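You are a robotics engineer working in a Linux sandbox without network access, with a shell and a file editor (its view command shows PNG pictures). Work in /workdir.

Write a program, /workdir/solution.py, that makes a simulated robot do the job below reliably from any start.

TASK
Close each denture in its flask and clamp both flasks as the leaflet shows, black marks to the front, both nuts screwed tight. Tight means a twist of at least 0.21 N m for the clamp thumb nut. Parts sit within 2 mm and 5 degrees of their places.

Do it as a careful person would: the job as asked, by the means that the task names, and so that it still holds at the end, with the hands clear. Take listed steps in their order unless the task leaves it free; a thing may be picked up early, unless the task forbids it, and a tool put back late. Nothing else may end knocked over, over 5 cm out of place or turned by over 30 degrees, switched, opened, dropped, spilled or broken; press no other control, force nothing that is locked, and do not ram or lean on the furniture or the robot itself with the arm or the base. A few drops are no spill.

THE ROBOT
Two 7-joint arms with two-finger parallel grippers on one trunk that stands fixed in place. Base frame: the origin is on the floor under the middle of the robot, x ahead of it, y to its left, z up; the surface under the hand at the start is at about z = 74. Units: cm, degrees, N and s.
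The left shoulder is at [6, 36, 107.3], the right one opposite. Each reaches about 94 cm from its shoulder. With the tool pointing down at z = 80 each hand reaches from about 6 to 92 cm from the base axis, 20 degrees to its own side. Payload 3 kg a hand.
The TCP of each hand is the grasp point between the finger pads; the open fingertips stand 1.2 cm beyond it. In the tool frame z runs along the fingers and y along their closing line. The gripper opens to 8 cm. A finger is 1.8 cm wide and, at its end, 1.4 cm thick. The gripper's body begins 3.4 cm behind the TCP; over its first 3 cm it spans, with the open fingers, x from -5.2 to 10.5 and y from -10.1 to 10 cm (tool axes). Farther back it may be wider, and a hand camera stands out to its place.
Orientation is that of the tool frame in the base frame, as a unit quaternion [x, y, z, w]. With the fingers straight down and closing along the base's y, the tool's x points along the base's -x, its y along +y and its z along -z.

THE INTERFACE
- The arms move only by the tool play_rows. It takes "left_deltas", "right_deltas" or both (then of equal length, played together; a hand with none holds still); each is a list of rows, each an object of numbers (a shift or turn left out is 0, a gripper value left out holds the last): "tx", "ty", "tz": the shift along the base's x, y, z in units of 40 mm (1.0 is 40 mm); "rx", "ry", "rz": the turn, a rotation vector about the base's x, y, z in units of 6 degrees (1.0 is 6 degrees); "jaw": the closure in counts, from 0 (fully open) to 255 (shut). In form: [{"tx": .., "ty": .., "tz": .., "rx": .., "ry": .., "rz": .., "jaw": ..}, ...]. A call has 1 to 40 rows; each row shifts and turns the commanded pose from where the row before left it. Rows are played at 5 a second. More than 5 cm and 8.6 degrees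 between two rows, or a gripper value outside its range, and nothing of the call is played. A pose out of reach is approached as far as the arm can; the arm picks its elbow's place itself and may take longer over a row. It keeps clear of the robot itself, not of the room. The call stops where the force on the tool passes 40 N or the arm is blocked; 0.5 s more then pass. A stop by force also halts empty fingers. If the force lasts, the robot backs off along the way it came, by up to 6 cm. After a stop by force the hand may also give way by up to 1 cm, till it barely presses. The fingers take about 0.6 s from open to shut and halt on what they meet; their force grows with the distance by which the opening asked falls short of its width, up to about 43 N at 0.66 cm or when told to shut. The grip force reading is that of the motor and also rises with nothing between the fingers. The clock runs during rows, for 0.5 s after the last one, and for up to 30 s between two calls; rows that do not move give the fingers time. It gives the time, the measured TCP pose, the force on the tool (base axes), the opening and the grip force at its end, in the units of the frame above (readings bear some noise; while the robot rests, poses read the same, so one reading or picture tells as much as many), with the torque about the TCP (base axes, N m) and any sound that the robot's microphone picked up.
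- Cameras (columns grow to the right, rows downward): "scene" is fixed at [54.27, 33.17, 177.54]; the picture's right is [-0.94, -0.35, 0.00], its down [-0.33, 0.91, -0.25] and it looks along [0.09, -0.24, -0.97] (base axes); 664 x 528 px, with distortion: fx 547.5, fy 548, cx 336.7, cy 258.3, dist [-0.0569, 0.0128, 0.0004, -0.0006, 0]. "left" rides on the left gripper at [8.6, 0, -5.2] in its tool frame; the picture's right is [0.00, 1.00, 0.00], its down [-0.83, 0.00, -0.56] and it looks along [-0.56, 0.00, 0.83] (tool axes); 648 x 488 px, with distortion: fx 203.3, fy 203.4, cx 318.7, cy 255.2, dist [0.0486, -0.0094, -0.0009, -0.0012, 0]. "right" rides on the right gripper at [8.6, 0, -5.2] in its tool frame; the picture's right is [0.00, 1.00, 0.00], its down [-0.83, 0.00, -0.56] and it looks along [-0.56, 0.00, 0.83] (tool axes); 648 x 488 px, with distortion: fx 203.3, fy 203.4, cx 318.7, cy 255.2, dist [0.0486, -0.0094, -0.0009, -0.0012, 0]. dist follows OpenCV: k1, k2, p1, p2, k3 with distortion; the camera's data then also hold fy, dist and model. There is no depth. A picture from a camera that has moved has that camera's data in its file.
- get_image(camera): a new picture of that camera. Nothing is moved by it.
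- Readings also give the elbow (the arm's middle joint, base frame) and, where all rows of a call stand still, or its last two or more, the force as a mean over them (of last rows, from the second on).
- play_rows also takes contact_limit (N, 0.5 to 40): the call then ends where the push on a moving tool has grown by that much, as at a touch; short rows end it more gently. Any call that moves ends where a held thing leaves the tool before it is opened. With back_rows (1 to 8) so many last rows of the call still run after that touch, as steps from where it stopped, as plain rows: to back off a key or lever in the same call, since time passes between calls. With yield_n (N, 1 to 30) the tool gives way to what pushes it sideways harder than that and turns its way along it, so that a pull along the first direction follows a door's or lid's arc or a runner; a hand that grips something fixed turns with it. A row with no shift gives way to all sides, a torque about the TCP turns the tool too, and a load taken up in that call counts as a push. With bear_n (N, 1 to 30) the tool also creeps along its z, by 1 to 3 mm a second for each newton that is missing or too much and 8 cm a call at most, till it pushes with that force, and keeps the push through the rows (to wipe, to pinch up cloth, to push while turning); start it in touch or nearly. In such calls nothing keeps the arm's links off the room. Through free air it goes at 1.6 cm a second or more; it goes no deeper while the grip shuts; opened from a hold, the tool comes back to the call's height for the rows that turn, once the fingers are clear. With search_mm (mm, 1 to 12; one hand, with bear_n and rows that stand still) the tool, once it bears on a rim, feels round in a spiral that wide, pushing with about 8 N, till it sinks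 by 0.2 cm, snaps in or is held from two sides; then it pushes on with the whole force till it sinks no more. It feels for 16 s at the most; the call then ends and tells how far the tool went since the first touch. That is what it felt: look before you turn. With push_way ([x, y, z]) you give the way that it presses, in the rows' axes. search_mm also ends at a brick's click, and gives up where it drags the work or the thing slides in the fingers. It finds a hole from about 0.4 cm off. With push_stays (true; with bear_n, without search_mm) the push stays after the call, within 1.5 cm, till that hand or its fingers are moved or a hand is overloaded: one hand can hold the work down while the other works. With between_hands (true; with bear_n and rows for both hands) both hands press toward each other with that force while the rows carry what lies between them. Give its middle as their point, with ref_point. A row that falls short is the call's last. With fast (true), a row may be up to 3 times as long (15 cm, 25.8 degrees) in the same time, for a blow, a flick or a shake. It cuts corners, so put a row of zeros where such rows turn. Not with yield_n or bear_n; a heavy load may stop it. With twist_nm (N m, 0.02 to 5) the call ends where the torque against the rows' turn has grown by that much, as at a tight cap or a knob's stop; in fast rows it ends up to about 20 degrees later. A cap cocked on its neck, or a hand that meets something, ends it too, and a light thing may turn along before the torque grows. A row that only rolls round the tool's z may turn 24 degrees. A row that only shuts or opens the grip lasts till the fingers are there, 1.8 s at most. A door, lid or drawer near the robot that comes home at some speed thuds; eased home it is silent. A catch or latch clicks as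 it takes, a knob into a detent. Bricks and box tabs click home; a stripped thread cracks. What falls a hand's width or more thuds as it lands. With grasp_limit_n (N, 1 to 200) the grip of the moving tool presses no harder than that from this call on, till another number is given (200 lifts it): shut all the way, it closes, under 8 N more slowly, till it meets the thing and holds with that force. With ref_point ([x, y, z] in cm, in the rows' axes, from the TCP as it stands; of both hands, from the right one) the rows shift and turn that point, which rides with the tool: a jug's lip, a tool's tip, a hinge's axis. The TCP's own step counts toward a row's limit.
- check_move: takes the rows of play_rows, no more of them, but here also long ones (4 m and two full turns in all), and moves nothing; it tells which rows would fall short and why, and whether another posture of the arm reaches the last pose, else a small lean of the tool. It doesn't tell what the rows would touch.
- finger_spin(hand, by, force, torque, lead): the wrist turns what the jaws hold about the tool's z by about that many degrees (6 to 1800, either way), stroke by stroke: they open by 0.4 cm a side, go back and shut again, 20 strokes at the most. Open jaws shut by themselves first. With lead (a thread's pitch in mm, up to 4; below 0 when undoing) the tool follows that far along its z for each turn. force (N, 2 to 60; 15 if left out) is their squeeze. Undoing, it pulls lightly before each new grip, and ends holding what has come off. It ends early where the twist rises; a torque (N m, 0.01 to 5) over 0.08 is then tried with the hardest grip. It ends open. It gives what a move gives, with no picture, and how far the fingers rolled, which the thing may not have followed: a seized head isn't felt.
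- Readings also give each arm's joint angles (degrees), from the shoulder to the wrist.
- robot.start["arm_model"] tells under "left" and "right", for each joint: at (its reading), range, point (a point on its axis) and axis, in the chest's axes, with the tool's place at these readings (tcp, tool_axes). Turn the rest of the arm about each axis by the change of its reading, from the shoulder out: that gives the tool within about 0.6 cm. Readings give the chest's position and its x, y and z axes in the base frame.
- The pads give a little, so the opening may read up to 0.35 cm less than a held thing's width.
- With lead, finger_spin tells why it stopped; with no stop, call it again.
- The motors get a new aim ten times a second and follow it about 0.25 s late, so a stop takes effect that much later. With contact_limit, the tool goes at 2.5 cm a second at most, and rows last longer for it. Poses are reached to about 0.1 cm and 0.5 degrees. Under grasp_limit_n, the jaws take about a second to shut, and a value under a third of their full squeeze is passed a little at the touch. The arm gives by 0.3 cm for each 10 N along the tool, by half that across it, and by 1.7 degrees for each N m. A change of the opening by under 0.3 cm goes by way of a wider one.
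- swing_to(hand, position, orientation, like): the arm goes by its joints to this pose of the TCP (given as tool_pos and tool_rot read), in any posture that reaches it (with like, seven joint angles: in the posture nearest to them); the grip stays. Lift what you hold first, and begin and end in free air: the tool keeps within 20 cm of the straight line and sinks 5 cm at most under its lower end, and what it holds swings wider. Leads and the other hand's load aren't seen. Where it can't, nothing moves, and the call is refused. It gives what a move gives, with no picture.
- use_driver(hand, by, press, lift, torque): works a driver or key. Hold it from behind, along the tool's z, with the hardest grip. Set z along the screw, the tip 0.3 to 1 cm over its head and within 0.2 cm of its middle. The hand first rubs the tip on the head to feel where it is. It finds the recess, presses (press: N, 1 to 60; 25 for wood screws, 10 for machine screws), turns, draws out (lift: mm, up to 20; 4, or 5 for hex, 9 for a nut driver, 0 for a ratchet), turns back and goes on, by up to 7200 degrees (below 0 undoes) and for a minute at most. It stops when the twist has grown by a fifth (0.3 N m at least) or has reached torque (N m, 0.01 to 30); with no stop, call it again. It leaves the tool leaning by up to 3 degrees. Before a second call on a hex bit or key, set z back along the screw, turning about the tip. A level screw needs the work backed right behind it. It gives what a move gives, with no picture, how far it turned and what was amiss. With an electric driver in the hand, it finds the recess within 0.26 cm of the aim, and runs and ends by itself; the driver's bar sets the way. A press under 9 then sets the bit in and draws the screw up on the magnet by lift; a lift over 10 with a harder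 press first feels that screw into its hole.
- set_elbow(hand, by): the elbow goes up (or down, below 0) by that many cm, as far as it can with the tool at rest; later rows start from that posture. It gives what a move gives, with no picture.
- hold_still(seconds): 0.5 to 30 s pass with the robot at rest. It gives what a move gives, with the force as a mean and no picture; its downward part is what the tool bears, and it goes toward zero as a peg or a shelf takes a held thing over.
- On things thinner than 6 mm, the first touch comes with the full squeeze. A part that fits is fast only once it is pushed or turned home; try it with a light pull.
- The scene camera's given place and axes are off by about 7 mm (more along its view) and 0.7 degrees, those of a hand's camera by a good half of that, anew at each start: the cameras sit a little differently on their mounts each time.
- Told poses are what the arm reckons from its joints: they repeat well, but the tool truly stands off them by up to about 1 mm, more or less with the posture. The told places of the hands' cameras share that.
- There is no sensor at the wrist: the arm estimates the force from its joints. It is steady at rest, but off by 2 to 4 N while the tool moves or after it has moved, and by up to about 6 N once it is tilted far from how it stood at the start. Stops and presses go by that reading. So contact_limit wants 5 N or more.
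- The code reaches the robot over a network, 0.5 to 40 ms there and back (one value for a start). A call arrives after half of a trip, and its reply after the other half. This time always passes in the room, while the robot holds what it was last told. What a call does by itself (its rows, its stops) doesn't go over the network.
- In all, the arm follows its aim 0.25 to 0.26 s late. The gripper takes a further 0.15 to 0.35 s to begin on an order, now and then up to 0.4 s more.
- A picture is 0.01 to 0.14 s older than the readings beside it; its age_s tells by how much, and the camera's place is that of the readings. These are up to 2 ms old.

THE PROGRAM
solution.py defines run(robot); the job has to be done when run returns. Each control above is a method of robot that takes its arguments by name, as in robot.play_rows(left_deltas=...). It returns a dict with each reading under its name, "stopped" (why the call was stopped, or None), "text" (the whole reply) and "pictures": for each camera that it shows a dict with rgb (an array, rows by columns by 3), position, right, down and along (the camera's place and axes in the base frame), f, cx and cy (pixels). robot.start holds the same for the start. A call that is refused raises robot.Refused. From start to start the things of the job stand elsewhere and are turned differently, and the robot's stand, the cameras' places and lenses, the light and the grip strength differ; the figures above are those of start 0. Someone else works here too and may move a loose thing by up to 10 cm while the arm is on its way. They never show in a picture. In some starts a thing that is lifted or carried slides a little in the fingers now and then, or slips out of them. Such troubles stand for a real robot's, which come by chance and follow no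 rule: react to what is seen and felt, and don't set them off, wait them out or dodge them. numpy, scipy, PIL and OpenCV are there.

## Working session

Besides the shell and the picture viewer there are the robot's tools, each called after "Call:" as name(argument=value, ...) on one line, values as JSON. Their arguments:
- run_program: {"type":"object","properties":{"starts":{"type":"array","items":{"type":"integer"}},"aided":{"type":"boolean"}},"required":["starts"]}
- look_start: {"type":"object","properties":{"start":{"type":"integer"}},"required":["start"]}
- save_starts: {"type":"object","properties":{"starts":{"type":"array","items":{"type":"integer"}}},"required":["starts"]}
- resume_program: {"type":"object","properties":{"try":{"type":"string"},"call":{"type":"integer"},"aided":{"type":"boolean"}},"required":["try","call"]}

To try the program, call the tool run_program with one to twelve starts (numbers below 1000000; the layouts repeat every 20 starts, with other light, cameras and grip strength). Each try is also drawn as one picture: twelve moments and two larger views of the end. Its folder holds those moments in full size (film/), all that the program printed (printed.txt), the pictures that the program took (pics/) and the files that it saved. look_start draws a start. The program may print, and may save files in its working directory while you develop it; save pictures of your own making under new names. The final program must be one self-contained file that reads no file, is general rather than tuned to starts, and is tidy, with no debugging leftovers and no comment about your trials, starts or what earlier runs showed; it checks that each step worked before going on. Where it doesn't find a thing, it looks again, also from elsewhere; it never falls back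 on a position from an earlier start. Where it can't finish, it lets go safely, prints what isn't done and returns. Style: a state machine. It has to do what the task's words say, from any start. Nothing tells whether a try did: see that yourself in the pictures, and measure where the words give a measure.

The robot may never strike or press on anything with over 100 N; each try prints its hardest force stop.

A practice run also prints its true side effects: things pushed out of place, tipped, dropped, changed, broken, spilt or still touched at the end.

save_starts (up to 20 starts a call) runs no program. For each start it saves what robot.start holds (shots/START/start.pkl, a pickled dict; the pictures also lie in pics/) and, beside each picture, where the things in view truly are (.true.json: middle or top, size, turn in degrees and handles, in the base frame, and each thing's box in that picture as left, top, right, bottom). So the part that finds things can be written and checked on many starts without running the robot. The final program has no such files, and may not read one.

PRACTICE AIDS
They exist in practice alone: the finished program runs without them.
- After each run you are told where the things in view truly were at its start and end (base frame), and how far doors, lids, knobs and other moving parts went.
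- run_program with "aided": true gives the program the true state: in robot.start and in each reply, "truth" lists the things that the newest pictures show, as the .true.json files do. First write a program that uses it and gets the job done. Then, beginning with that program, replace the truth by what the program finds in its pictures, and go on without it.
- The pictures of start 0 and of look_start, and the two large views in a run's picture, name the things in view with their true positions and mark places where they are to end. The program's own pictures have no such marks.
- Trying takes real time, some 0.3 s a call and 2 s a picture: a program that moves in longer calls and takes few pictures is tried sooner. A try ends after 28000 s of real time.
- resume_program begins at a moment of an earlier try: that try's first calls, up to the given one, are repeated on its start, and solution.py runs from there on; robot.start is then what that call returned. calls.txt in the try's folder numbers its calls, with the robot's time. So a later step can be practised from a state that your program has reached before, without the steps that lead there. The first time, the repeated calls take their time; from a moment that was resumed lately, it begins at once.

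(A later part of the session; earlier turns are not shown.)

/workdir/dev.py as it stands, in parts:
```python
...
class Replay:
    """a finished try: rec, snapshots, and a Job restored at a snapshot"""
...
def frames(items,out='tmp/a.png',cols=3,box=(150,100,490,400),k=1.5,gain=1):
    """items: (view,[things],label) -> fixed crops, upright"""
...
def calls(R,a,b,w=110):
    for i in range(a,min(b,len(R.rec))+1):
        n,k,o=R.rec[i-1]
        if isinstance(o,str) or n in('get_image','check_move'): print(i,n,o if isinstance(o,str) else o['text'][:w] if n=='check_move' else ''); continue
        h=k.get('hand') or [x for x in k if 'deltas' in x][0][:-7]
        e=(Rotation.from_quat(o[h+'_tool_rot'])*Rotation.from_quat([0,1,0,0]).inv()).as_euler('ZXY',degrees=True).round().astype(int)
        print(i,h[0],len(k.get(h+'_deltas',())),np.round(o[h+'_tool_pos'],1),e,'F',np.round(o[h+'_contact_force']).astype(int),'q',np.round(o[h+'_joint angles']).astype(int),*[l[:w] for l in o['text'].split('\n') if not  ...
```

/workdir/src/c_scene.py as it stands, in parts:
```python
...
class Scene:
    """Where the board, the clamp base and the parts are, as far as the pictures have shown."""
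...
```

Call:
run_program(starts=[45,54,57,40,41,42,43,47], aided=true)

```text
start 45: the program ran to its end; ended at 1171 s after 604 calls; force stops 0; side effects: none; picture: runs/040_start45/film.png
truly, at the start (base frame, cm): brass flask bottom middle [55.0, 22.3, 75.9], turned -87.0 degrees; pink denture middle [73.5, 36.0, 75.6], turned -90.0 degrees; brass flask ring middle [68.8, 27.1, 76.2], turned -175.0 degrees; brass flask cover middle [83.0, 34.4, 75.6], turned 121.0 degrees; silver flask bottom middle [83.1, -23.5, 76.1], turned -11.0 degrees; red denture middle [73.5, -19.0, 75.6], turned -90.0 degrees; silver flask ring middle [64.5, -22.0, 76.2], turned -32.0 degrees; silver flask cover middle [71.2, -8.2, 75.6], turned 72.0 degrees; blue press bar middle [57.6, -4.4, 75.3], turned 131.0 degrees; yellow clamp spring middle [52.6, 7.9, 75.1], turned 139.0 degrees; yellow clamp spring middle [89.3, 19.5, 75.1], turned 63.0 degrees; clamp thumb nut middle [82.1, 0.1, 75.6], turned 176.0 degrees; clamp thumb nut middle [82.0, -13.5, 75.6], turned -90.0 degrees; teal t-shirt middle [68.6, -45.0, 78.5], its own corners (two of the hem, then the upper outer ends) [[73.0, -31.4, 74.6], [70.4, -45.0, 74.5], [60.9, -36.4, 74.7], [76.5, -38.0, 74.5]], the middle of its top edge [67.7, -59.0, 75.3], 13% lying open; grey parts board middle [71.0, 8.5, 75.0], turned -90.0 degrees; flask clamp base middle [74.0, 8.5, 83.0], turned -90.0 degrees
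truly, at the end (base frame, cm): brass flask bottom middle [73.9, 8.5, 77.8], turned -90.0 degrees; brass flask ring middle [73.9, 8.5, 79.9], turned -90.0 degrees; brass flask cover middle [73.9, 8.5, 81.5], turned -91.0 degrees; silver flask bottom middle [73.9, 8.5, 83.0], turned -90.0 degrees; silver flask ring middle [73.9, 8.5, 85.1], turned -90.0 degrees; silver flask cover middle [73.9, 8.5, 86.7], turned -90.0 degrees; blue press bar middle [74.0, 8.5, 87.4], turned 90.0 degrees; yellow clamp spring middle [73.9, 14.7, 89.0], turned 132.0 degrees; yellow clamp spring middle [73.9, 2.3, 89.0], turned 6.0 degrees; clamp thumb nut middle [74.0, 14.7, 90.9], turned 127.0 degrees; clamp thumb nut middle [74.0, 2.3, 90.9], turned -31.0 degrees; teal t-shirt middle [68.6, -45.0, 78.5], its own corners (two of the hem, then the upper outer ends) [[73.0, -31.4, 74.6], [70.4, -45.0, 74.5], [60.9, -36.4, 74.7], [76.5, -38.0, 74.5]], the middle of its top edge [67.7, -59.0, 75.3], 13% lying open; folded teal t-shirt middle [75.2, 60.2, 76.9], turned -89.0 degrees; grey laundry basket middle [81.5, -45.0, 76.5], turned -90.0 degrees; folded teal t-shirt middle [75.7, 60.7, 74.9], turned -91.0 degrees; teal t-shirt middle [93.6, -45.1, 78.5], its own corners (two of the hem, then the upper outer ends) [[96.0, -31.0, 74.6], [95.4, -44.8, 74.5], [84.8, -37.6, 74.7], [100.4, -37.1, 74.5]], the middle of its top edge [94.6, -59.0, 75.3], 13% lying open
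Both flasks are closed and clamped.

start 54: the program ran to its end; ended at 1418 s after 741 calls; force stops 0; side effects: none; picture: runs/040_start54/film.png
truly, at the start (base frame, cm): brass flask bottom middle [77.3, 27.2, 76.1], turned 31.0 degrees; pink denture middle [73.5, 36.0, 75.6], turned -90.0 degrees; brass flask ring middle [63.5, 37.0, 76.2], turned -90.0 degrees; brass flask cover middle [75.7, -7.1, 75.6], turned -86.0 degrees; silver flask bottom middle [61.3, 12.1, 76.1], turned 83.0 degrees; red denture middle [73.5, -19.0, 75.6], turned -90.0 degrees; silver flask ring middle [56.5, -16.9, 76.2], turned 39.0 degrees; silver flask cover middle [86.9, 14.2, 75.5], turned 113.0 degrees; blue press bar middle [53.5, -0.7, 74.5], turned 89.0 degrees; yellow clamp spring middle [65.4, -5.7, 75.9], turned 129.0 degrees; yellow clamp spring middle [87.5, 3.0, 75.1], turned -134.0 degrees; clamp thumb nut middle [83.8, -6.4, 75.6], turned 79.0 degrees; clamp thumb nut middle [82.3, -16.3, 75.6], turned -146.0 degrees; teal t-shirt middle [68.6, -45.0, 78.5], its own corners (two of the hem, then the upper outer ends) [[73.0, -31.4, 74.6], [70.4, -45.0, 74.5], [60.9, -36.4, 74.7], [76.5, -38.0, 74.5]], the middle of its top edge [67.7, -59.0, 75.3], 13% lying open; grey parts board middle [71.0, 8.5, 75.0], turned -90.0 degrees; flask clamp base middle [74.0, 8.5, 83.0], turned -90.0 degrees
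truly, at the end (base frame, cm): brass flask bottom middle [74.1, 9.0, 77.8], turned -91.0 degrees; brass flask ring middle [74.1, 9.0, 79.9], turned -91.0 degrees; brass flask cover middle [74.1, 9.0, 81.5], turned -91.0 degrees; silver flask bottom middle [74.1, 9.0, 83.0], turned -91.0 degrees; silver flask ring middle [74.1, 9.0, 85.1], turned -91.0 degrees; silver flask cover middle [74.1, 9.0, 86.7], turned -91.0 degrees; blue press bar middle [74.2, 9.0, 87.4], turned 89.0 degrees; yellow clamp spring middle [74.1, 15.3, 89.0], turned 143.0 degrees; yellow clamp spring middle [74.0, 2.8, 89.0], turned -39.0 degrees; clamp thumb nut middle [74.2, 15.2, 90.9], turned 5.0 degrees; clamp thumb nut middle [74.1, 2.8, 90.9], turned -155.0 degrees; teal t-shirt middle [68.6, -45.0, 78.5], its own corners (two of the hem, then the upper outer ends) [[73.0, -31.4, 74.6], [70.4, -45.0, 74.5], [60.9, -36.4, 74.7], [76.5, -38.0, 74.5]], the middle of its top edge [67.7, -59.0, 75.3], 13% lying open; folded teal t-shirt middle [75.2, 60.2, 76.9], turned -89.0 degrees; grey laundry basket middle [81.5, -45.0, 76.5], turned -90.0 degrees; folded teal t-shirt middle [75.7, 60.7, 74.9], turned -91.0 degrees; teal t-shirt middle [93.6, -45.1, 78.5], its own corners (two of the hem, then the upper outer ends) [[96.0, -31.0, 74.6], [95.4, -44.8, 74.5], [84.8, -37.6, 74.7], [100.4, -37.1, 74.5]], the middle of its top edge [94.6, -59.0, 75.3], 13% lying open
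Setback: the blue press bar isn't in the fingers as it should be
Both flasks are closed and clamped.

start 57: the program ran to its end; ended at 1417 s after 710 calls; force stops 0; side effects: none; picture: runs/040_start57/film.png
truly, at the start (base frame, cm): brass flask bottom middle [84.1, 3.1, 76.1], turned -101.0 degrees; pink denture middle [75.9, 23.6, 75.6], turned 128.0 degrees; brass flask ring middle [78.3, 13.9, 76.2], turned -90.0 degrees; brass flask cover middle [65.5, 14.5, 75.6], turned -116.0 degrees; silver flask bottom middle [61.5, -4.4, 76.1], turned -13.0 degrees; red denture middle [73.5, -29.0, 75.6], turned -90.0 degrees; silver flask ring middle [61.1, -32.0, 76.2], turned 88.0 degrees; silver flask cover middle [71.4, -16.8, 75.6], turned -60.0 degrees; blue press bar middle [55.1, 12.0, 75.1], turned 83.0 degrees; yellow clamp spring middle [82.0, 27.1, 75.9], turned 17.0 degrees; yellow clamp spring middle [88.6, 10.8, 75.1], turned -103.0 degrees; clamp thumb nut middle [83.0, -14.2, 75.6], turned -165.0 degrees; clamp thumb nut middle [82.6, -26.4, 75.6], turned 175.0 degrees; flask clamp base middle [74.0, -1.5, 83.0], turned -90.0 degrees; grey parts board middle [71.0, -1.5, 75.0], turned -90.0 degrees; teal t-shirt middle [68.6, -55.0, 78.5], its own corners (two of the hem, then the upper outer ends) [[73.0, -41.4, 74.6], [70.4, -55.0, 74.5], [60.9, -46.4, 74.7], [76.5, -48.0, 74.5]], the middle of its top edge [67.7, -69.0, 75.3], 13% lying open
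truly, at the end (base frame, cm): brass flask bottom middle [73.8, -1.5, 77.8], turned -90.0 degrees; brass flask ring middle [73.8, -1.6, 79.9], turned -91.0 degrees; brass flask cover middle [73.8, -1.6, 81.5], turned -91.0 degrees; silver flask bottom middle [73.8, -1.6, 83.0], turned -90.0 degrees; silver flask ring middle [73.8, -1.6, 85.1], turned -90.0 degrees; silver flask cover middle [73.8, -1.5, 86.7], turned -90.0 degrees; blue press bar middle [73.8, -1.5, 87.4], turned 90.0 degrees; yellow clamp spring middle [73.8, 4.8, 89.0], turned 6.0 degrees; yellow clamp spring middle [73.8, -7.8, 89.0], turned 171.0 degrees; clamp thumb nut middle [73.8, 4.7, 90.9], turned 134.0 degrees; clamp thumb nut middle [73.8, -7.7, 90.9], turned 156.0 degrees; teal t-shirt middle [68.6, -55.0, 78.5], its own corners (two of the hem, then the upper outer ends) [[73.0, -41.4, 74.6], [70.4, -55.0, 74.5], [60.9, -46.4, 74.7], [76.5, -48.0, 74.5]], the middle of its top edge [67.7, -69.0, 75.3], 13% lying open; folded teal t-shirt middle [75.2, 50.2, 76.9], turned -89.0 degrees; folded teal t-shirt middle [75.7, 50.7, 74.9], turned -91.0 degrees; grey laundry basket middle [81.5, -55.0, 76.5], turned -90.0 degrees; teal t-shirt middle [93.6, -55.1, 78.5], its own corners (two of the hem, then the upper outer ends) [[96.0, -41.0, 74.6], [95.4, -54.8, 74.5], [84.8, -47.6, 74.7], [100.4, -47.1, 74.5]], the middle of its top edge [94.6, -69.0, 75.3], 13% lying open
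Both flasks are closed and clamped.

start 40: the program ran to its end; ended at 1297 s after 614 calls; force stops 0; side effects: none; picture: runs/040_start40/film.png
truly, at the start (base frame, cm): brass flask bottom middle [58.7, 28.4, 76.1], turned 161.0 degrees; pink denture middle [73.5, 31.0, 75.6], turned -90.0 degrees; brass flask ring middle [85.4, 32.7, 76.2], turned -175.0 degrees; brass flask cover middle [84.2, 8.5, 75.6], turned -108.0 degrees; silver flask bottom middle [60.5, -10.8, 76.1], turned -93.0 degrees; red denture middle [72.2, -24.7, 75.6], turned -136.0 degrees; silver flask ring middle [56.4, -26.4, 76.2], turned -62.0 degrees; silver flask cover middle [69.8, -10.7, 75.6], turned 100.0 degrees; blue press bar middle [60.1, 5.0, 75.3], turned -37.0 degrees; yellow clamp spring middle [53.2, 19.0, 75.1], turned 129.0 degrees; yellow clamp spring middle [74.3, 25.6, 75.9], turned -111.0 degrees; clamp thumb nut middle [81.9, -13.5, 75.6], turned -172.0 degrees; clamp thumb nut middle [82.0, -18.5, 75.6], turned -90.0 degrees; folded teal t-shirt middle [75.2, 55.2, 76.9], turned -89.0 degrees; folded teal t-shirt middle [75.7, 55.7, 74.9], turned -91.0 degrees; flask clamp base middle [74.0, 3.5, 83.0], turned -90.0 degrees
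truly, at the end (base frame, cm): brass flask bottom middle [74.0, 3.5, 77.8], turned -90.0 degrees; brass flask ring middle [74.0, 3.5, 79.9], turned -90.0 degrees; brass flask cover middle [74.0, 3.4, 81.5], turned -90.0 degrees; silver flask bottom middle [73.9, 3.5, 83.0], turned -90.0 degrees; silver flask ring middle [73.9, 3.5, 85.1], turned -90.0 degrees; silver flask cover middle [73.9, 3.5, 86.7], turned -91.0 degrees; blue press bar middle [74.0, 3.5, 87.4], turned -91.0 degrees; yellow clamp spring middle [74.0, -2.7, 89.0], turned 46.0 degrees; yellow clamp spring middle [74.0, 9.7, 89.0], turned -128.0 degrees; clamp thumb nut middle [74.0, 9.7, 90.9], turned -140.0 degrees; clamp thumb nut middle [74.0, -2.7, 90.9], turned -123.0 degrees; teal t-shirt middle [68.6, -50.0, 78.5], its own corners (two of the hem, then the upper outer ends) [[73.0, -36.4, 74.6], [70.4, -50.0, 74.5], [60.9, -41.4, 74.7], [76.5, -43.0, 74.5]], the middle of its top edge [67.7, -64.0, 75.3], 13% lying open; folded teal t-shirt middle [75.2, 55.2, 76.9], turned -89.0 degrees; folded teal t-shirt middle [75.7, 55.7, 74.9], turned -91.0 degrees; grey laundry basket middle [81.5, -50.0, 76.5], turned -90.0 degrees; teal t-shirt middle [93.6, -50.1, 78.5], its own corners (two of the hem, then the upper outer ends) [[96.0, -36.0, 74.6], [95.4, -49.8, 74.5], [84.8, -42.6, 74.7], [100.4, -42.1, 74.5]], the middle of its top edge [94.6, -64.0, 75.3], 13% lying open
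Both flasks are closed and clamped.

start 41: the program ran to its end; ended at 1259 s after 630 calls; force stops 0; side effects: none; picture: runs/040_start41/film.png
truly, at the start (base frame, cm): brass flask bottom middle [70.1, 25.2, 76.1], turned -137.0 degrees; pink denture middle [73.5, 36.0, 75.6], turned -90.0 degrees; brass flask ring middle [57.7, 36.4, 76.2], turned 52.0 degrees; brass flask cover middle [83.8, 34.5, 75.6], turned -141.0 degrees; silver flask bottom middle [71.7, -7.4, 76.1], turned 131.0 degrees; red denture middle [73.5, -19.0, 75.6], turned -90.0 degrees; silver flask ring middle [63.5, -20.0, 76.2], turned -90.0 degrees; silver flask cover middle [88.1, -5.8, 75.3], turned 88.0 degrees; blue press bar middle [59.5, 9.6, 75.3], turned 178.0 degrees; yellow clamp spring middle [90.5, 21.0, 75.1], turned -144.0 degrees; yellow clamp spring middle [55.1, 20.0, 75.1], turned 68.0 degrees; clamp thumb nut middle [82.0, -6.5, 75.6], turned -90.0 degrees; clamp thumb nut middle [82.0, -13.5, 75.6], turned -90.0 degrees; teal t-shirt middle [68.6, -45.0, 78.5], its own corners (two of the hem, then the upper outer ends) [[73.0, -31.4, 74.6], [70.4, -45.0, 74.5], [60.9, -36.4, 74.7], [76.5, -38.0, 74.5]], the middle of its top edge [67.7, -59.0, 75.3], 13% lying open; grey laundry basket middle [81.5, -45.0, 76.5], turned -90.0 degrees; flask clamp base middle [74.0, 8.5, 83.0], turned -90.0 degrees
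truly, at the end (base frame, cm): brass flask bottom middle [74.0, 8.4, 77.8], turned -90.0 degrees; brass flask ring middle [74.0, 8.4, 79.9], turned -90.0 degrees; brass flask cover middle [74.0, 8.4, 81.5], turned -90.0 degrees; silver flask bottom middle [74.0, 8.4, 83.0], turned -90.0 degrees; silver flask ring middle [74.1, 8.4, 85.1], turned -90.0 degrees; silver flask cover middle [74.1, 8.5, 86.7], turned -90.0 degrees; blue press bar middle [73.9, 8.5, 87.4], turned 90.0 degrees; yellow clamp spring middle [74.0, 2.3, 89.0], turned -164.0 degrees; yellow clamp spring middle [73.9, 14.6, 89.0], turned 53.0 degrees; clamp thumb nut middle [74.0, 2.3, 90.9], turned -85.0 degrees; clamp thumb nut middle [74.0, 14.7, 90.9], turned -145.0 degrees; teal t-shirt middle [68.6, -45.0, 78.5], its own corners (two of the hem, then the upper outer ends) [[73.0, -31.4, 74.6], [70.4, -45.0, 74.5], [60.9, -36.4, 74.7], [76.5, -38.0, 74.5]], the middle of its top edge [67.7, -59.0, 75.3], 13% lying open; folded teal t-shirt middle [75.2, 60.2, 76.9], turned -89.0 degrees; grey laundry basket middle [81.5, -45.0, 76.5], turned -90.0 degrees; folded teal t-shirt middle [75.7, 60.7, 74.9], turned -91.0 degrees; teal t-shirt middle [93.6, -45.1, 78.5], its own corners (two of the hem, then the upper outer ends) [[96.0, -31.0, 74.6], [95.4, -44.8, 74.5], [84.8, -37.6, 74.7], [100.4, -37.1, 74.5]], the middle of its top edge [94.6, -59.0, 75.3], 13% lying open
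Both flasks are closed and clamped.

start 42: the program ran to its end; ended at 1750 s after 914 calls; force stops 0; side effects: none; picture: runs/040_start42/film.png
truly, at the start (base frame, cm): brass flask bottom middle [59.9, 15.4, 76.1], turned 70.0 degrees; pink denture middle [73.5, 26.0, 75.6], turned -90.0 degrees; brass flask ring middle [58.8, 25.7, 76.2], turned 12.0 degrees; brass flask cover middle [86.7, 21.7, 75.5], turned 166.0 degrees; silver flask bottom middle [56.4, -14.8, 76.1], turned -110.0 degrees; red denture middle [74.0, -29.8, 75.6], turned 158.0 degrees; silver flask ring middle [57.7, -30.8, 76.2], turned 82.0 degrees; silver flask cover middle [67.1, -18.7, 75.6], turned 108.0 degrees; blue press bar middle [59.3, 0.2, 75.3], turned 146.0 degrees; yellow clamp spring middle [78.8, -12.5, 75.9], turned -109.0 degrees; yellow clamp spring middle [85.0, -1.3, 75.9], turned -157.0 degrees; clamp thumb nut middle [82.0, -16.5, 75.6], turned -90.0 degrees; clamp thumb nut middle [82.8, -24.8, 75.6], turned 126.0 degrees; teal t-shirt middle [68.6, -55.0, 78.5], its own corners (two of the hem, then the upper outer ends) [[73.0, -41.4, 74.6], [70.5, -55.0, 74.5], [60.9, -46.4, 74.7], [76.5, -48.0, 74.5]], the middle of its top edge [67.7, -68.9, 75.3], 13% lying open; grey parts board middle [71.0, -1.5, 75.0], turned -90.0 degrees; grey laundry basket middle [81.5, -55.0, 76.5], turned -90.0 degrees
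truly, at the end (base frame, cm): brass flask bottom middle [73.8, -1.7, 77.8], turned -90.0 degrees; brass flask ring middle [73.8, -1.7, 79.9], turned -90.0 degrees; brass flask cover middle [73.8, -1.7, 81.5], turned -90.0 degrees; silver flask bottom middle [73.7, -1.7, 83.0], turned -90.0 degrees; silver flask ring middle [73.7, -1.7, 85.1], turned -91.0 degrees; silver flask cover middle [73.8, -1.7, 86.7], turned -91.0 degrees; blue press bar middle [73.9, -1.7, 87.4], turned 89.0 degrees; yellow clamp spring middle [73.8, -7.9, 89.0], turned -113.0 degrees; yellow clamp spring middle [73.8, 4.5, 89.0], turned -145.0 degrees; clamp thumb nut middle [73.9, 4.5, 90.9], turned -13.0 degrees; clamp thumb nut middle [73.9, -7.9, 90.9], turned 99.0 degrees; teal t-shirt middle [68.6, -55.0, 78.5], its own corners (two of the hem, then the upper outer ends) [[73.0, -41.4, 74.6], [70.5, -55.0, 74.5], [60.9, -46.4, 74.7], [76.5, -48.0, 74.5]], the middle of its top edge [67.7, -68.9, 75.3], 13% lying open; folded teal t-shirt middle [75.1, 50.3, 76.9], turned -89.0 degrees; folded teal t-shirt middle [75.7, 50.7, 74.9], turned -91.0 degrees; grey laundry basket middle [81.5, -55.0, 76.5], turned -90.0 degrees; teal t-shirt middle [93.6, -55.0, 78.5], its own corners (two of the hem, then the upper outer ends) [[96.0, -40.9, 74.6], [95.4, -54.8, 74.5], [84.8, -47.6, 74.7], [100.4, -47.0, 74.5]], the middle of its top edge [94.6, -69.0, 75.3], 13% lying open
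Setback: the silver flask bottom doesn't seem to sit in its place
Not found: silver flask bottom
Not found: silver flask bottom
Both flasks are closed and clamped.

start 43: the program ran to its end; ended at 1798 s after 990 calls; force stops 0; side effects: none; picture: runs/040_start43/film.png
truly, at the start (base frame, cm): brass flask bottom middle [62.9, -6.9, 76.1], turned 91.0 degrees; pink denture middle [73.3, 33.1, 75.6], turned -145.0 degrees; brass flask ring middle [62.9, 8.4, 76.2], turned -11.0 degrees; brass flask cover middle [68.3, 19.5, 75.6], turned -4.0 degrees; silver flask bottom middle [59.9, -24.5, 76.1], turned -37.0 degrees; red denture middle [73.5, -24.0, 75.6], turned -90.0 degrees; silver flask ring middle [85.1, -25.5, 76.2], turned -167.0 degrees; silver flask cover middle [73.6, -10.9, 75.6], turned -157.0 degrees; blue press bar middle [85.5, 12.9, 75.3], turned 65.0 degrees; yellow clamp spring middle [83.3, -3.3, 75.9], turned -136.0 degrees; yellow clamp spring middle [53.9, 15.2, 75.1], turned -136.0 degrees; clamp thumb nut middle [83.5, -11.5, 75.6], turned -33.0 degrees; clamp thumb nut middle [82.0, -18.5, 75.6], turned -90.0 degrees; flask clamp base middle [74.0, 3.5, 83.0], turned -90.0 degrees; grey parts board middle [71.0, 3.5, 75.0], turned -90.0 degrees; teal t-shirt middle [68.6, -50.0, 78.5], its own corners (two of the hem, then the upper outer ends) [[73.0, -36.4, 74.6], [70.4, -50.0, 74.5], [60.9, -41.4, 74.7], [76.5, -43.0, 74.5]], the middle of its top edge [67.7, -64.0, 75.3], 13% lying open
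truly, at the end (base frame, cm): brass flask bottom middle [74.0, 3.7, 77.8], turned -89.0 degrees; brass flask ring middle [73.9, 3.7, 79.9], turned -89.0 degrees; brass flask cover middle [73.9, 3.7, 81.5], turned -89.0 degrees; silver flask bottom middle [73.9, 3.7, 83.0], turned -89.0 degrees; silver flask ring middle [73.9, 3.7, 85.1], turned -89.0 degrees; silver flask cover middle [73.9, 3.8, 86.7], turned -89.0 degrees; blue press bar middle [74.0, 3.7, 87.4], turned -90.0 degrees; yellow clamp spring middle [73.9, 9.8, 89.0], turned -131.0 degrees; yellow clamp spring middle [74.1, -2.6, 89.0], turned -97.0 degrees; clamp thumb nut middle [74.1, -2.5, 90.9], turned -64.0 degrees; clamp thumb nut middle [73.9, 9.9, 90.9], turned -94.0 degrees; teal t-shirt middle [68.6, -50.0, 78.5], its own corners (two of the hem, then the upper outer ends) [[73.0, -36.4, 74.6], [70.4, -50.0, 74.5], [60.9, -41.4, 74.7], [76.5, -43.0, 74.5]], the middle of its top edge [67.7, -64.0, 75.3], 13% lying open; folded teal t-shirt middle [75.2, 55.2, 76.9], turned -89.0 degrees; folded teal t-shirt middle [75.7, 55.7, 74.9], turned -91.0 degrees; grey laundry basket middle [81.5, -50.0, 76.5], turned -90.0 degrees; teal t-shirt middle [93.6, -50.1, 78.5], its own corners (two of the hem, then the upper outer ends) [[96.0, -36.0, 74.6], [95.4, -49.8, 74.5], [84.8, -42.6, 74.7], [100.4, -42.1, 74.5]], the middle of its top edge [94.6, -64.0, 75.3], 13% lying open
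Setback: the black nut isn't in the fingers as it should be
Both flasks are closed and clamped.

start 47: the program ran to its end; ended at 1436 s after 687 calls; force stops 0; side effects: none; picture: runs/040_start47/film.png
truly, at the start (base frame, cm): brass flask bottom middle [58.7, 16.8, 76.1], turned -161.0 degrees; pink denture middle [73.5, 31.0, 75.6], turned -90.0 degrees; brass flask ring middle [59.1, 32.6, 76.2], turned 6.0 degrees; brass flask cover middle [71.2, 19.2, 75.6], turned 125.0 degrees; silver flask bottom middle [71.6, -10.6, 76.1], turned 171.0 degrees; red denture middle [73.5, -24.0, 75.6], turned -90.0 degrees; silver flask ring middle [66.4, -27.3, 76.2], turned -88.0 degrees; silver flask cover middle [86.1, 7.8, 75.6], turned -54.0 degrees; blue press bar middle [62.0, 3.5, 75.3], turned -90.0 degrees; yellow clamp spring middle [55.0, 5.4, 75.1], turned -40.0 degrees; yellow clamp spring middle [85.0, 31.5, 75.9], turned -172.0 degrees; clamp thumb nut middle [82.0, -11.5, 75.6], turned -90.0 degrees; clamp thumb nut middle [82.0, -18.5, 75.6], turned -90.0 degrees; teal t-shirt middle [68.6, -50.0, 78.5], its own corners (two of the hem, then the upper outer ends) [[73.0, -36.4, 74.6], [70.4, -50.0, 74.5], [60.9, -41.4, 74.7], [76.5, -43.0, 74.5]], the middle of its top edge [67.7, -64.0, 75.3], 13% lying open; grey parts board middle [71.0, 3.5, 75.0], turned -90.0 degrees; flask clamp base middle [74.0, 3.5, 83.0], turned -90.0 degrees
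truly, at the end (base frame, cm): brass flask bottom middle [73.8, 3.6, 77.8], turned -91.0 degrees; brass flask ring middle [73.8, 3.6, 79.9], turned -91.0 degrees; brass flask cover middle [73.7, 3.6, 81.5], turned -91.0 degrees; silver flask bottom middle [73.7, 3.6, 83.0], turned -91.0 degrees; silver flask ring middle [73.7, 3.6, 85.1], turned -91.0 degrees; silver flask cover middle [73.8, 3.7, 86.7], turned -91.0 degrees; blue press bar middle [73.8, 3.6, 87.4], turned -91.0 degrees; yellow clamp spring middle [73.8, 9.8, 89.0], turned -30.0 degrees; yellow clamp spring middle [73.7, -2.5, 89.0], turned 171.0 degrees; clamp thumb nut middle [73.9, 9.8, 90.9], turned -124.0 degrees; clamp thumb nut middle [73.8, -2.6, 90.9], turned -157.0 degrees; teal t-shirt middle [68.6, -50.0, 78.5], its own corners (two of the hem, then the upper outer ends) [[73.0, -36.4, 74.6], [70.4, -50.0, 74.5], [60.9, -41.4, 74.7], [76.5, -43.0, 74.5]], the middle of its top edge [67.7, -64.0, 75.3], 13% lying open; folded teal t-shirt middle [75.2, 55.2, 76.9], turned -89.0 degrees; folded teal t-shirt middle [75.7, 55.7, 74.9], turned -91.0 degrees; grey laundry basket middle [81.5, -50.0, 76.5], turned -90.0 degrees; teal t-shirt middle [93.6, -50.1, 78.5], its own corners (two of the hem, then the upper outer ends) [[96.0, -36.0, 74.6], [95.4, -49.8, 74.5], [84.8, -42.6, 74.7], [100.4, -42.1, 74.5]], the middle of its top edge [94.6, -64.0, 75.3], 13% lying open
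Both flasks are closed and clamped.
```

```bash
cd /workdir; cp -r src tmp/src_040; grep -h "CHECK.*denture" runs/040_*/log.txt | sed 's/  */ /g' | cut -c1-190; grep -n -B12 -A1 "SETBACK" runs/040_start42/log.txt | sed 's/  */ /g' | cut -c1-200; grep -h "silver flask bottom\|survey\|MOVED" runs/040_start42/log.txt | sed 's/  */ /g' | cut -c1-200 | tail -16; cat tmp/t8.out | tail -2
```

```text
 119 CHECK True pink denture [-0.09 -0.09 -0.02 -0. 0.02 1.55] ERR [0.01 0.03 0.05] yaw 1.6 tilt 0.0/0 true [73.9, 3.5, 78.8]
 295 CHECK True red denture [ 0.19 -0.17 0.02 0.02 -0. 0.75] ERR [-0.04 -0.09 0.09] yaw 0.8 tilt 0.0/0 true [73.9, 3.4, 84.0]
 131 CHECK True pink denture [-0.14 -0.09 0.02 0.02 0.01 0.45] ERR [0.08 0.11 0.09] yaw 0.5 tilt 0.0/0 true [73.9, 8.4, 78.8]
 256 CHECK True red denture [ 0.18 -0.04 -0.08 -0. -0.01 -0.7 ] ERR [-0.01 -0.02 -0.01] yaw 0.1 tilt 0.0/0 true [74.0, 8.4, 84.0]
 183 CHECK True pink denture [-0.13 -0.02 -0.03 0.01 0.01 0.81] ERR [-0.06 0.04 0.04] yaw 1.0 tilt 0.0/0 true [73.9, -1.7, 78.8]
 491 CHECK True red denture [ 0.24 -0.16 -0.01 -0. -0.01 0.21] ERR [-0.09 -0.08 0.06] yaw 0.3 tilt 0.0/0 true [73.8, -1.8, 84.0]
 281 CHECK True pink denture [-0.2 -0.05 -0.05 0.01 0.02 0.32] ERR [0.1 0.11 0.02] yaw 0.1 tilt 0.0/0 true [73.9, 3.7, 78.8]
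 404 CHECK True red denture [ 0.15 -0.24 -0.04 -0.01 -0.02 1.36] ERR [-0.04 -0.07 0.03] yaw 0.9 tilt 0.0/0 true [73.9, 3.8, 84.0]
 110 CHECK True pink denture [-0.02 -0.07 -0.14 0.45 0.8 2.8 ] ERR [ 0.1 -0.09 -0.07] yaw 2.7 tilt 0.9/0 true [73.9, 8.5, 78.8]
 276 CHECK True red denture [ 0.11 -0.18 -0.08 0.01 -0.01 -1.96] ERR [-0.06 0.01 -0.01] yaw -2.3 tilt 0.0/0 true [73.9, 8.4, 84.0]
 182 CHECK True pink denture [-0.14 -0.12 0.04 0.49 1.73 1.84] ERR [-0.11 0.25 0.11] yaw 1.7 tilt 1.8/0 true [73.7, 3.6, 78.8]
 335 CHECK True red denture [ 0.09 -0.21 -0.01 0. -0.01 0.94] ERR [-0.07 -0.22 0.06] yaw 0.6 tilt 0.0/0 true [73.6, 3.7, 84.0]
 198 CHECK True pink denture [-0.08 -0.03 -0.02 0.01 0.02 2.15] ERR [0.02 0.11 0.05] yaw 2.6 tilt 0.0/0 true [74.2, 9.0, 78.8]
 350 CHECK True red denture [ 0.1 -0.19 -0.03 0.02 -0.01 -0.6 ] ERR [0. 0.02 0.04] yaw -0.2 tilt 0.0/0 true [74.0, 9.0, 84.0]
 219 CHECK True pink denture [-0.09 -0.07 0.01 0.01 0.01 0.81] ERR [-0.11 0.22 0.08] yaw 0.8 tilt 0.0/0 true [73.8, -1.5, 78.8]
 346 CHECK True red denture [ 0.25 -0.1 0.01 0.01 -0.01 1.21] ERR [-0.08 -0.07 0.08] yaw 1.0 tilt 0.0/0 true [73.8, -1.7, 84.0]
75- 253 base s0.80 ERR [-0.03 -0.05 0.05] yaw 0.2 tilt 0.0/0 true [73.9, -1.7, 83.0]
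76- 258 lower touch=True above=0.64 F=[1.3, 1.3, -0.9]
77- 265 base s0.87 ERR [-0.02 -0.07 0.05] yaw 0.2 tilt 0.0/0 true [73.9, -1.7, 83.0]
78- 265 CHECK True brass flask cover [ 0.07 -0.09 -0.01 0.04 -0.02 -0.03] ERR [-0.01 -0.14 -0.04] yaw 0.2 tilt 0.0/0 true [73.8, -1.7, 81.5]
79- 267 CHOOSE silver flask bottom [ 56.4 -14.8 75.8] c10 right yrp[70. 0. -0.] [0.4 0. 1.7] o7.4 [] direct f7.2 -> approach
80- 271 seen ERR [-0.05 0.01 -0.01] yaw 0.3 tilt 0.0/0 true [56.4, -14.8, 76.1]
81- 279 lower touch=False above=0.08 F=[0.5, 1.3, 1.3]
82- 283 hold [-0.51 -0.03 1.82] pitch 0.6 w5.78 s0.73 ERR [-0.02 0.1 -0.11] yaw 0.2 tilt 0.6/0 true [56.4, -14.8, 78.1]
83- 287 hold [-0.55 -0.01 1.86] pitch 1.1 w5.78 s0.67 ERR [-0.07 0.1 -0.15] yaw 0.3 tilt 7.2/7 true [66.5, -1.9, 85.4]
84- 287 base s0.94 ERR [-0.03 0.05 0.05] yaw 0.1 tilt 0.0/0 true [73.9, -1.7, 83.0]
85- 291 lower touch=True above=0.77 F=[1.2, 1.4, -1.5]
86- 298 base s0.79 ERR [-0.05 0.05 0.05] yaw 0.1 tilt 0.0/0 true [73.9, -1.7, 83.0]
87: 298 SETBACK the silver flask bottom doesn't seem to sit in its place
88- 298 recover cpu106
 0 survey cpu1
 44 silver flask bottom ERR [-0.04 0.03 -0.02] yaw 0.4 tilt 0.0/0 true [56.4, -14.8, 76.1] 7.2
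 57 MOVED silver flask cover [[67.1, -18.7, 75.6]] -> [73.0, -20.5, 75.6]
 267 CHOOSE silver flask bottom [ 56.4 -14.8 75.8] c10 right yrp[70. 0. -0.] [0.4 0. 1.7] o7.4 [] direct f7.2 -> approach
 298 SETBACK the silver flask bottom doesn't seem to sit in its place
 300 survey cpu106
 346 MISSING silver flask bottom 0.0
 346 survey cpu132
 390 MISSING silver flask bottom 0.0
 390 survey cpu153
 434 silver flask bottom ERR [-0.06 -0.02 -0.04] yaw 0.4 tilt 12.0/12 true [74.4, -1.8, 83.5] 6.9
 435 CHOOSE silver flask bottom [74.3 -1.8 83.2] c14 right yrp[89. 12. 0.] [1.6 0. 1.7] o7.4 [] direct f6.9 -> approach
 464 CHECK True silver flask bottom [ 0. -0.14 -0.06 -0.06 0.14 -0.06] ERR [-0.07 0.05 -0.09] yaw 0.1 tilt 0.2/0 true [73.8, -1.7, 83.0]
17 yellow spring~ [-7.9 -1.3] -109: PULL52 g0 t29
24 red denture [-8.8  0.7] -94: PULL51 g22 t24
```

```bash
cd /workdir && cat > tmp/a.py <<'E'
from tmp.sv import *
R=Replay('040_start42'); calls(R,287,298,70)
for n in range(287,299):
    o=R.rec[n-1][2]
    if 'right_width' in o: print(n,o['right_width'],o['right_moment'],end=' ')
    print([(t['centre'],t['yaw'],t['tilt']) for t in o.get('truth',[]) if t['name']=='silver flask bottom'])
items=[]
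for n in (287,295,298):
    j=R.job(n,'look'); items.append((j.view,[],n))
frames(items,box=(170,110,470,400),k=1.5)
E
./py tmp/a.py; cat tmp/sv.py
```

```text
287 get_image 
288 r 1 [66.5 -2.2 85.8] [91 -7  1] F [ 2  0 -3] q [ 20  38  10  98 -16  40 -50]
289 r 15 [73.8 -2.2 85.8] [91 -7  1] F [ 0  2 -1] q [ 20  50  10  78 -15  48 -55]
290 r 1 [73.8 -2.2 85.7] [91 -7  1] F [ 1  2 -2] q [ 20  50  10  77 -16  49 -55]
291 r 17 [73.8 -2.2 84. ] [90 -7  1] F [ 1  1 -2] q [ 20  51  10  77 -16  48 -54] stopped in row 16 (right hand): the force on the tool changed by as mu
292 r 1 [73.8 -2.2 84.1] [90 -7  1] F [1 2 0] q [ 20  51  10  77 -16  48 -54]
293 r 3 [73.7 -2.2 87.2] [90 -7  1] F [2 1 0] q [ 20  48  10  77 -15  51 -55]
294 r 3 [73.7 -2.2 87.3] [90 -7  1] F [1 2 0] q [ 20  48  10  77 -15  51 -55]
295 get_image 
296 r 2 [67.7 -2.2 87.3] [90 -7  1] F [ 4  0 -1] q [ 20  39  11  94 -16  43 -50]
297 r 3 [67.8 -2.2 87.3] [90 -7  1] F [3 0 1] q [ 20  39  11  94 -16  44 -51]
298 get_image 
[([66.5, -1.9, 85.4], -90.0, 7)]
288 5.78 [-0.14, 0.15, -0.14] [([66.6, -1.9, 85.3], -90.0, 7)]
289 5.78 [-0.26, -0.09, -0.12] [([74.0, -1.8, 85.4], -90.0, 7)]
290 5.78 [-0.17, 0.12, -0.13] [([73.9, -1.8, 85.3], -90.0, 7)]
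291 5.78 [-0.11, 0.11, -0.13] [([73.9, -1.8, 83.6], -90.0, 7)]
292 6.99 [-0.11, 0.04, -0.19] [([74.4, -1.8, 83.5], -90.0, 12)]
293 6.99 [-0.09, 0.04, -0.2] [([74.4, -1.8, 83.5], -91.0, 12)]
294 6.99 [-0.21, -0.05, -0.21] [([74.4, -1.8, 83.5], -91.0, 12)]
[([74.4, -1.8, 83.5], -91.0, 12)]
296 6.99 [-0.01, 0.43, 0.0] [([74.4, -1.8, 83.5], -91.0, 12)]
297 6.99 [0.12, 0.4, 0.0] [([74.4, -1.8, 83.5], -91.0, 12)]
[([74.4, -1.8, 83.5], -91.0, 12)]
from tmp.held import *
def survey(R,end):
    ns=[n for n,s in R.looks() if s=='survey' and n<=end][-14:]; j=R.job(ns[-1],'look'); vs=[]
    for n in ns:
        k=R.job(n,'look'); k.view.camera=[a for a in j.arms if a.hand==k.arm.hand][0].camera; vs.append(k.view)
    return j,vs
if __name__=='__main__':
  for run,end in (('033_start13',652),('033_start25',640)):
    R=Replay(run); j,vs=survey(R,end); sc=j.scene; print(sc.find_parts(vs))
    for p in sc.todo():
        print(run,p.name,p.toppled and TOPPLED.index(p.shape),p.middle,tilt(p.pose),heading(p.pose[:3,0]),rd(support(p,vs,sc.known(p))),brassiness(p,vs,sc.known(p)))
        pl=j.planner.first_move(p,set(sc.loose()),False); print(pl and (pl.cost,pl.arm.hand,pl.end is None,tilt(DOWN@pl.tool)))
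  out={}
  for j in cases(['032_*','033_*'],('approach','park')):
    p=j.plan.part
    if p.shape is NUT and j.scene.refine(p,[j.view]):
        out.setdefault(j.state,[]).append(brassiness(p,[j.view],j.scene.known(p)))
        if j.state=='park':
            m=p.middle; ok=j.scene.find(p,Overhead([j.view],m[:2]-16,m[:2]+16)); print(j.tag,ok,p.toppled,ok and p.middle-m)
  for d in sorted(glob.glob('runs/03[23]_*')):
    R=Replay(d[5:]); j,vs=survey(R,46); k=[x for x in R.snaps if x[1]=='choose'][0]; J=R.job(k[0],'choose')
    for a,b in zip(j.arms,J.arms): a.camera.pose=b.camera.pose
    out.setdefault('survey',[]).extend(brassiness(p,vs,J.scene.known(p)) for p in J.scene.loose() if p.shape is NUT)
  for k in out: print(k,np.sort(out[k]))
```

View /workdir/tmp/a.png

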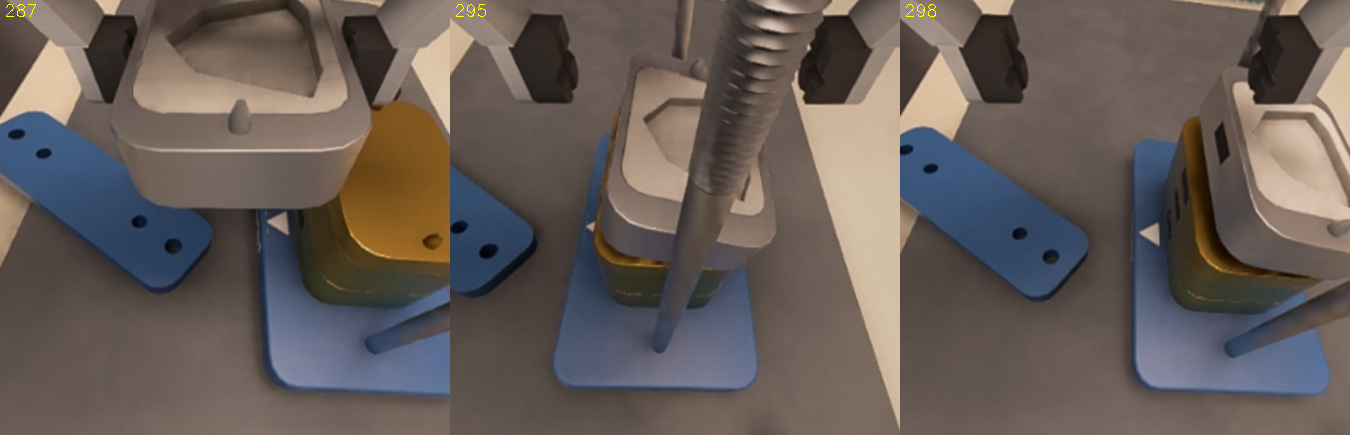

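```bash
cd /workdir && cat > tmp/a.py <<'E'
from dev import *
out={}
for d in sorted(glob.glob('runs/03[2368]_*')+glob.glob('runs/040_*')):
    try: R=Replay(d[5:])
    except Exception: continue
    for i,(n,name,st) in enumerate(R.snaps):
        if name!='release': continue
        k=st['plan'][0]; P=Scene().parts[k]
        if not P.shape.mark_z or k==0: continue
        n0=max(m for m,s,_ in R.snaps[:i] if s.startswith('look'))
        lows=[m for m in range(n0,n) if R.rec[m][0]=='play_rows' and 'contact_limit' in R.rec[m][1]]
        m=lows[1]; kk,o=R.rec[m][1:]; h=[x for x in kk if 'deltas' in x][0][:-7]
        z0=R.rec[m-1][2][h+'_tool_pos'][2]+4*sum(r['tz'] for r in kk[h+'_deltas'])+.6
        e=(Rotation.from_quat(o[h+'_tool_rot'])*Rotation.from_quat([0,1,0,0]).inv()).as_euler('ZXY',degrees=True)
        t=[t for t in o.get('truth',[]) if t['name']==P.name]
        below=[t for t in o.get('truth',[]) if t['name']==[q for q in Scene().parts[:k] if q.shape.mark_z][-1].name]
        if not t or not below: continue
        zt={2:79.9,3:81.5,4:83.0,6:85.1,7:86.7}[k]; roll=min((0,4,7),key=lambda r:abs(r-abs(e[1])))
        dx=t[0]['centre'][0]+(P.shape.height+.6)/2*np.sin(np.radians(roll))-below[0]['centre'][0]
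        out.setdefault((roll,k),[]).append((round(o[h+'_tool_pos'][2]-z0,2),round(t[0]['centre'][2]-zt-2.9*np.sin(np.radians(roll)),2),round(dx,2),round(t[0]['centre'][1]-below[0]['centre'][1],2),any('search_mm' in R.rec[q][1] for q in range(m,n))))
for k in sorted(out):
    a=np.array(sorted(out[k])); print(k,len(a),'dx',a[:,2].mean().round(2),a[:,2].std().round(2),'dy',a[:,3].mean().round(2),a[:,3].std().round(2)); print('  ',' '.join(f'{x[0]:.2f}/{x[1]:.1f}{"S"*int(x[4])}' for x in a))
E
./py tmp/a.py
```

```text
(0, 6) 22 dx -0.0 0.02 dy 0.01 0.05
   -0.11/0.0 -0.06/0.0 -0.01/0.0 -0.01/0.0 -0.01/0.0 -0.00/0.0 -0.00/0.0 -0.00/0.0 -0.00/0.0 -0.00/0.0 0.01/0.0 0.02/0.0 0.03/0.0 0.03/0.0 0.04/0.0 0.04/0.0 0.06/0.0 0.06/0.0 0.07/0.0 0.09/0.0 0.09/0.0 0.24/0.2S
(0, 7) 23 dx 0.03 0.04 dy 0.01 0.06
   -0.05/0.0 -0.04/0.0 -0.04/0.0 -0.03/0.0 -0.02/0.0 -0.01/0.0 -0.01/0.0 -0.01/0.0 -0.00/0.0 0.01/0.0 0.01/0.0 0.01/0.0 0.01/0.0 0.02/0.0 0.03/0.0 0.03/0.0 0.03/0.0 0.03/0.0 0.04/0.0 0.05/0.0 0.06/0.0 0.07/0.0 0.15/0.1
(4, 4) 2 dx 0.04 0.05 dy -0.05 0.05
   -0.14/-0.0 -0.07/-0.0
(4, 6) 3 dx 0.03 0.05 dy 0.03 0.05
   -0.01/-0.0 -0.01/-0.0 0.03/-0.0
(4, 7) 2 dx 0.01 0.05 dy -0.05 0.05
   -0.05/-0.0 -0.02/-0.0
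(7, 2) 26 dx 0.03 0.06 dy -0.0 0.04
   -0.03/-0.1 -0.03/-0.1 -0.03/0.1 -0.01/-0.1 0.00/-0.1 0.00/-0.1 0.01/0.1 0.02/-0.1 0.03/-0.1 0.03/-0.1 0.03/0.1 0.04/-0.1 0.04/-0.1 0.04/0.1 0.05/-0.1 0.06/-0.1 0.06/-0.1 0.06/0.1 0.06/0.1 0.07/0.1 0.08/0.1 0.09/-0.1 0.09/-0.1 0.10/0.1 0.11/-0.1 0.11/0.1
(7, 3) 26 dx 0.05 0.06 dy 0.0 0.06
   -0.06/-0.1 -0.06/-0.1 -0.04/-0.1 -0.04/0.1 -0.04/0.1 -0.04/0.1 -0.03/-0.1 -0.02/-0.1 -0.01/-0.1 0.00/-0.1 -0.00/-0.1 0.00/0.1 0.01/-0.1 0.01/-0.1 0.01/0.1 0.02/-0.1 0.02/-0.1 0.02/0.1 0.03/-0.1 0.04/-0.1 0.04/0.1 0.05/-0.1 0.05/0.1 0.06/-0.1 0.07/-0.1 0.09/0.1
(7, 4) 28 dx 0.07 0.06 dy -0.0 0.08
   -0.11/-0.1 -0.09/-0.1 -0.09/-0.1 -0.09/0.1 -0.08/-0.1 -0.08/0.1 -0.07/-0.1 -0.06/-0.1 -0.06/-0.1 -0.06/0.1 -0.05/0.1 -0.05/0.1 -0.05/0.1 -0.04/-0.1 -0.04/0.1 -0.04/0.1 -0.02/-0.1 -0.02/-0.1 -0.02/0.1 -0.01/0.1 0.00/0.1 0.01/0.1 0.05/0.1 0.17/0.2 0.25/0.3S 0.30/0.3S 0.33/0.3S 0.37/0.3S
```

```bash
cd /workdir && sed -i 's/^for k in sorted(out):/print(np.array(sorted(out[7,4]))[:,[0,2,3]].T)\nfor k in ():/' tmp/a.py && ./py tmp/a.py; grep -h -A9 "CHOOSE silver flask bottom.*direct" runs/040_*/log.txt | grep "tilt [67]" | sed 's/  */ /g' | cut -c1-120;  grep -h -A9 "CHOOSE brass flask cover.*direct" runs/040_*/log.txt | grep "tilt [67]" | sed 's/  */ /g' | cut -c1-120
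```

```text
[[-0.11 -0.09 -0.09 -0.09 -0.08 -0.08 -0.07 -0.06 -0.06 -0.06 -0.05 -0.05 -0.05 -0.04 -0.04 -0.04 -0.02 -0.02 -0.02 -0.01  0.    0.01  0.05  0.17  0.25  0.3   0.33  0.37]
 [-0.04  0.06  0.06  0.06  0.06 -0.04  0.06  0.06  0.06  0.06  0.06  0.06  0.06  0.06  0.06  0.06  0.06  0.06  0.06 -0.04  0.06  0.06  0.16  0.26  0.16  0.16  0.06  0.06]
 [ 0.   -0.1   0.   -0.1   0.   -0.1   0.    0.    0.1   0.   -0.1  -0.1   0.    0.    0.    0.    0.    0.1  -0.1   0.    0.   -0.1   0.1  -0.1   0.    0.    0.2   0.2 ]]
 256 hold [-0.41 -0.04 1.74] pitch 0.1 w5.8 s0.84 ERR [-0.06 -0.1 -0.05] yaw 0.2 tilt 6.9/7 true [66.6, 3.5, 85.3]
 217 hold [-0.56 -0.09 1.93] pitch 0.8 w5.8 s0.67 ERR [-0.03 0.21 -0.07] yaw 0.2 tilt 6.9/7 true [66.8, 8.3, 85.3]
 287 hold [-0.55 -0.01 1.86] pitch 1.1 w5.78 s0.67 ERR [-0.07 0.1 -0.15] yaw 0.3 tilt 7.2/7 true [66.5, -1.9, 85.4]
 450 hold [-1.68 -0.03 1.58] pitch 0.1 w5.78 s0.68 ERR [-0.04 0.2 -0.04] yaw 0.3 tilt 7.2/7 true [66.4, -2.0, 85.3]
 360 hold [-0.65 -0.16 1.84] pitch 1.0 w5.8 s0.69 ERR [ 0.08 0.3 -0.18] yaw 0.2 tilt 6.9/7 true [66.5, 3.3, 85.4]
 234 hold [-0.47 0.04 1.75] pitch 0.6 w5.77 s0.65 ERR [-0.04 0.12 -0.05] yaw -0.2 tilt 6.7/7 true [66.5, 8.4, 85.3]
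 287 hold [-0.39 -0.13 1.73] pitch 0.2 w5.79 s0.77 ERR [-0.14 -0.02 -0.02] yaw -0.3 tilt 7.2/7 true [66.4, 3.8, 85.2]
 308 hold [-0.42 0.04 2.14] pitch 0.3 w5.78 s0.71 ERR [ 0.05 -0.06 -0.04] yaw 0.1 tilt 7.4/7 true [66.7, 9.2, 84.9]
 303 hold [-0.48 -0.1 1.77] pitch 0.3 w5.79 s0.83 ERR [-0.06 0.06 -0.11] yaw -0.3 tilt 6.9/7 true [66.4, -1.6, 85.3]
 225 hold [-0.39 -0.03 1.31] pitch 0.1 w5.8 s0.93 ERR [-0.06 -0.06 -0.07] yaw 0.0 tilt 6.9/7 true [66.6, 3.4, 83.9]
 179 hold [-0.47 0.01 1.33] pitch 0.1 w5.8 s0.96 ERR [ 0.04 -0.13 -0.12] yaw 0.4 tilt 6.7/7 true [66.5, 8.4, 83.8]
 253 hold [-0.36 -0.02 1.28] pitch 0.1 w5.78 s0.94 ERR [-0.05 -0.08 0. ] yaw -0.2 tilt 6.5/7 true [66.5, -1.7, 83.7]
 330 hold [-0.46 0.06 1.26] pitch 0.3 w5.78 s0.93 ERR [ 0.03 -0.14 -0.04] yaw -0.1 tilt 6.6/7 true [66.7, 3.7, 83.8]
 185 hold [-0.56 0.05 1.38] pitch 0.1 w5.77 s0.93 ERR [ 0.05 -0.13 0.01] yaw -0.0 tilt 7.2/7 true [66.7, 8.5, 83.8]
 254 hold [-0.28 -0.14 1.2 ] pitch 0.3 w5.79 s0.88 ERR [-0.1 0.04 -0.01] yaw 0.2 tilt 6.5/6 true [66.4, 3.8, 83.7]
 257 hold [-0.42 0.03 1.3 ] pitch 0.2 w5.8 s0.90 ERR [ 0. -0.01 -0.04] yaw -0.5 tilt 7.0/7 true [66.9, 9.1, 83.8]
 265 hold [-0.52 0.01 1.29] pitch 0.3 w5.79 s0.96 ERR [-0.06 0.01 -0.08] yaw 0.3 tilt 7.4/7 true [66.5, -1.4, 83.8]
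```

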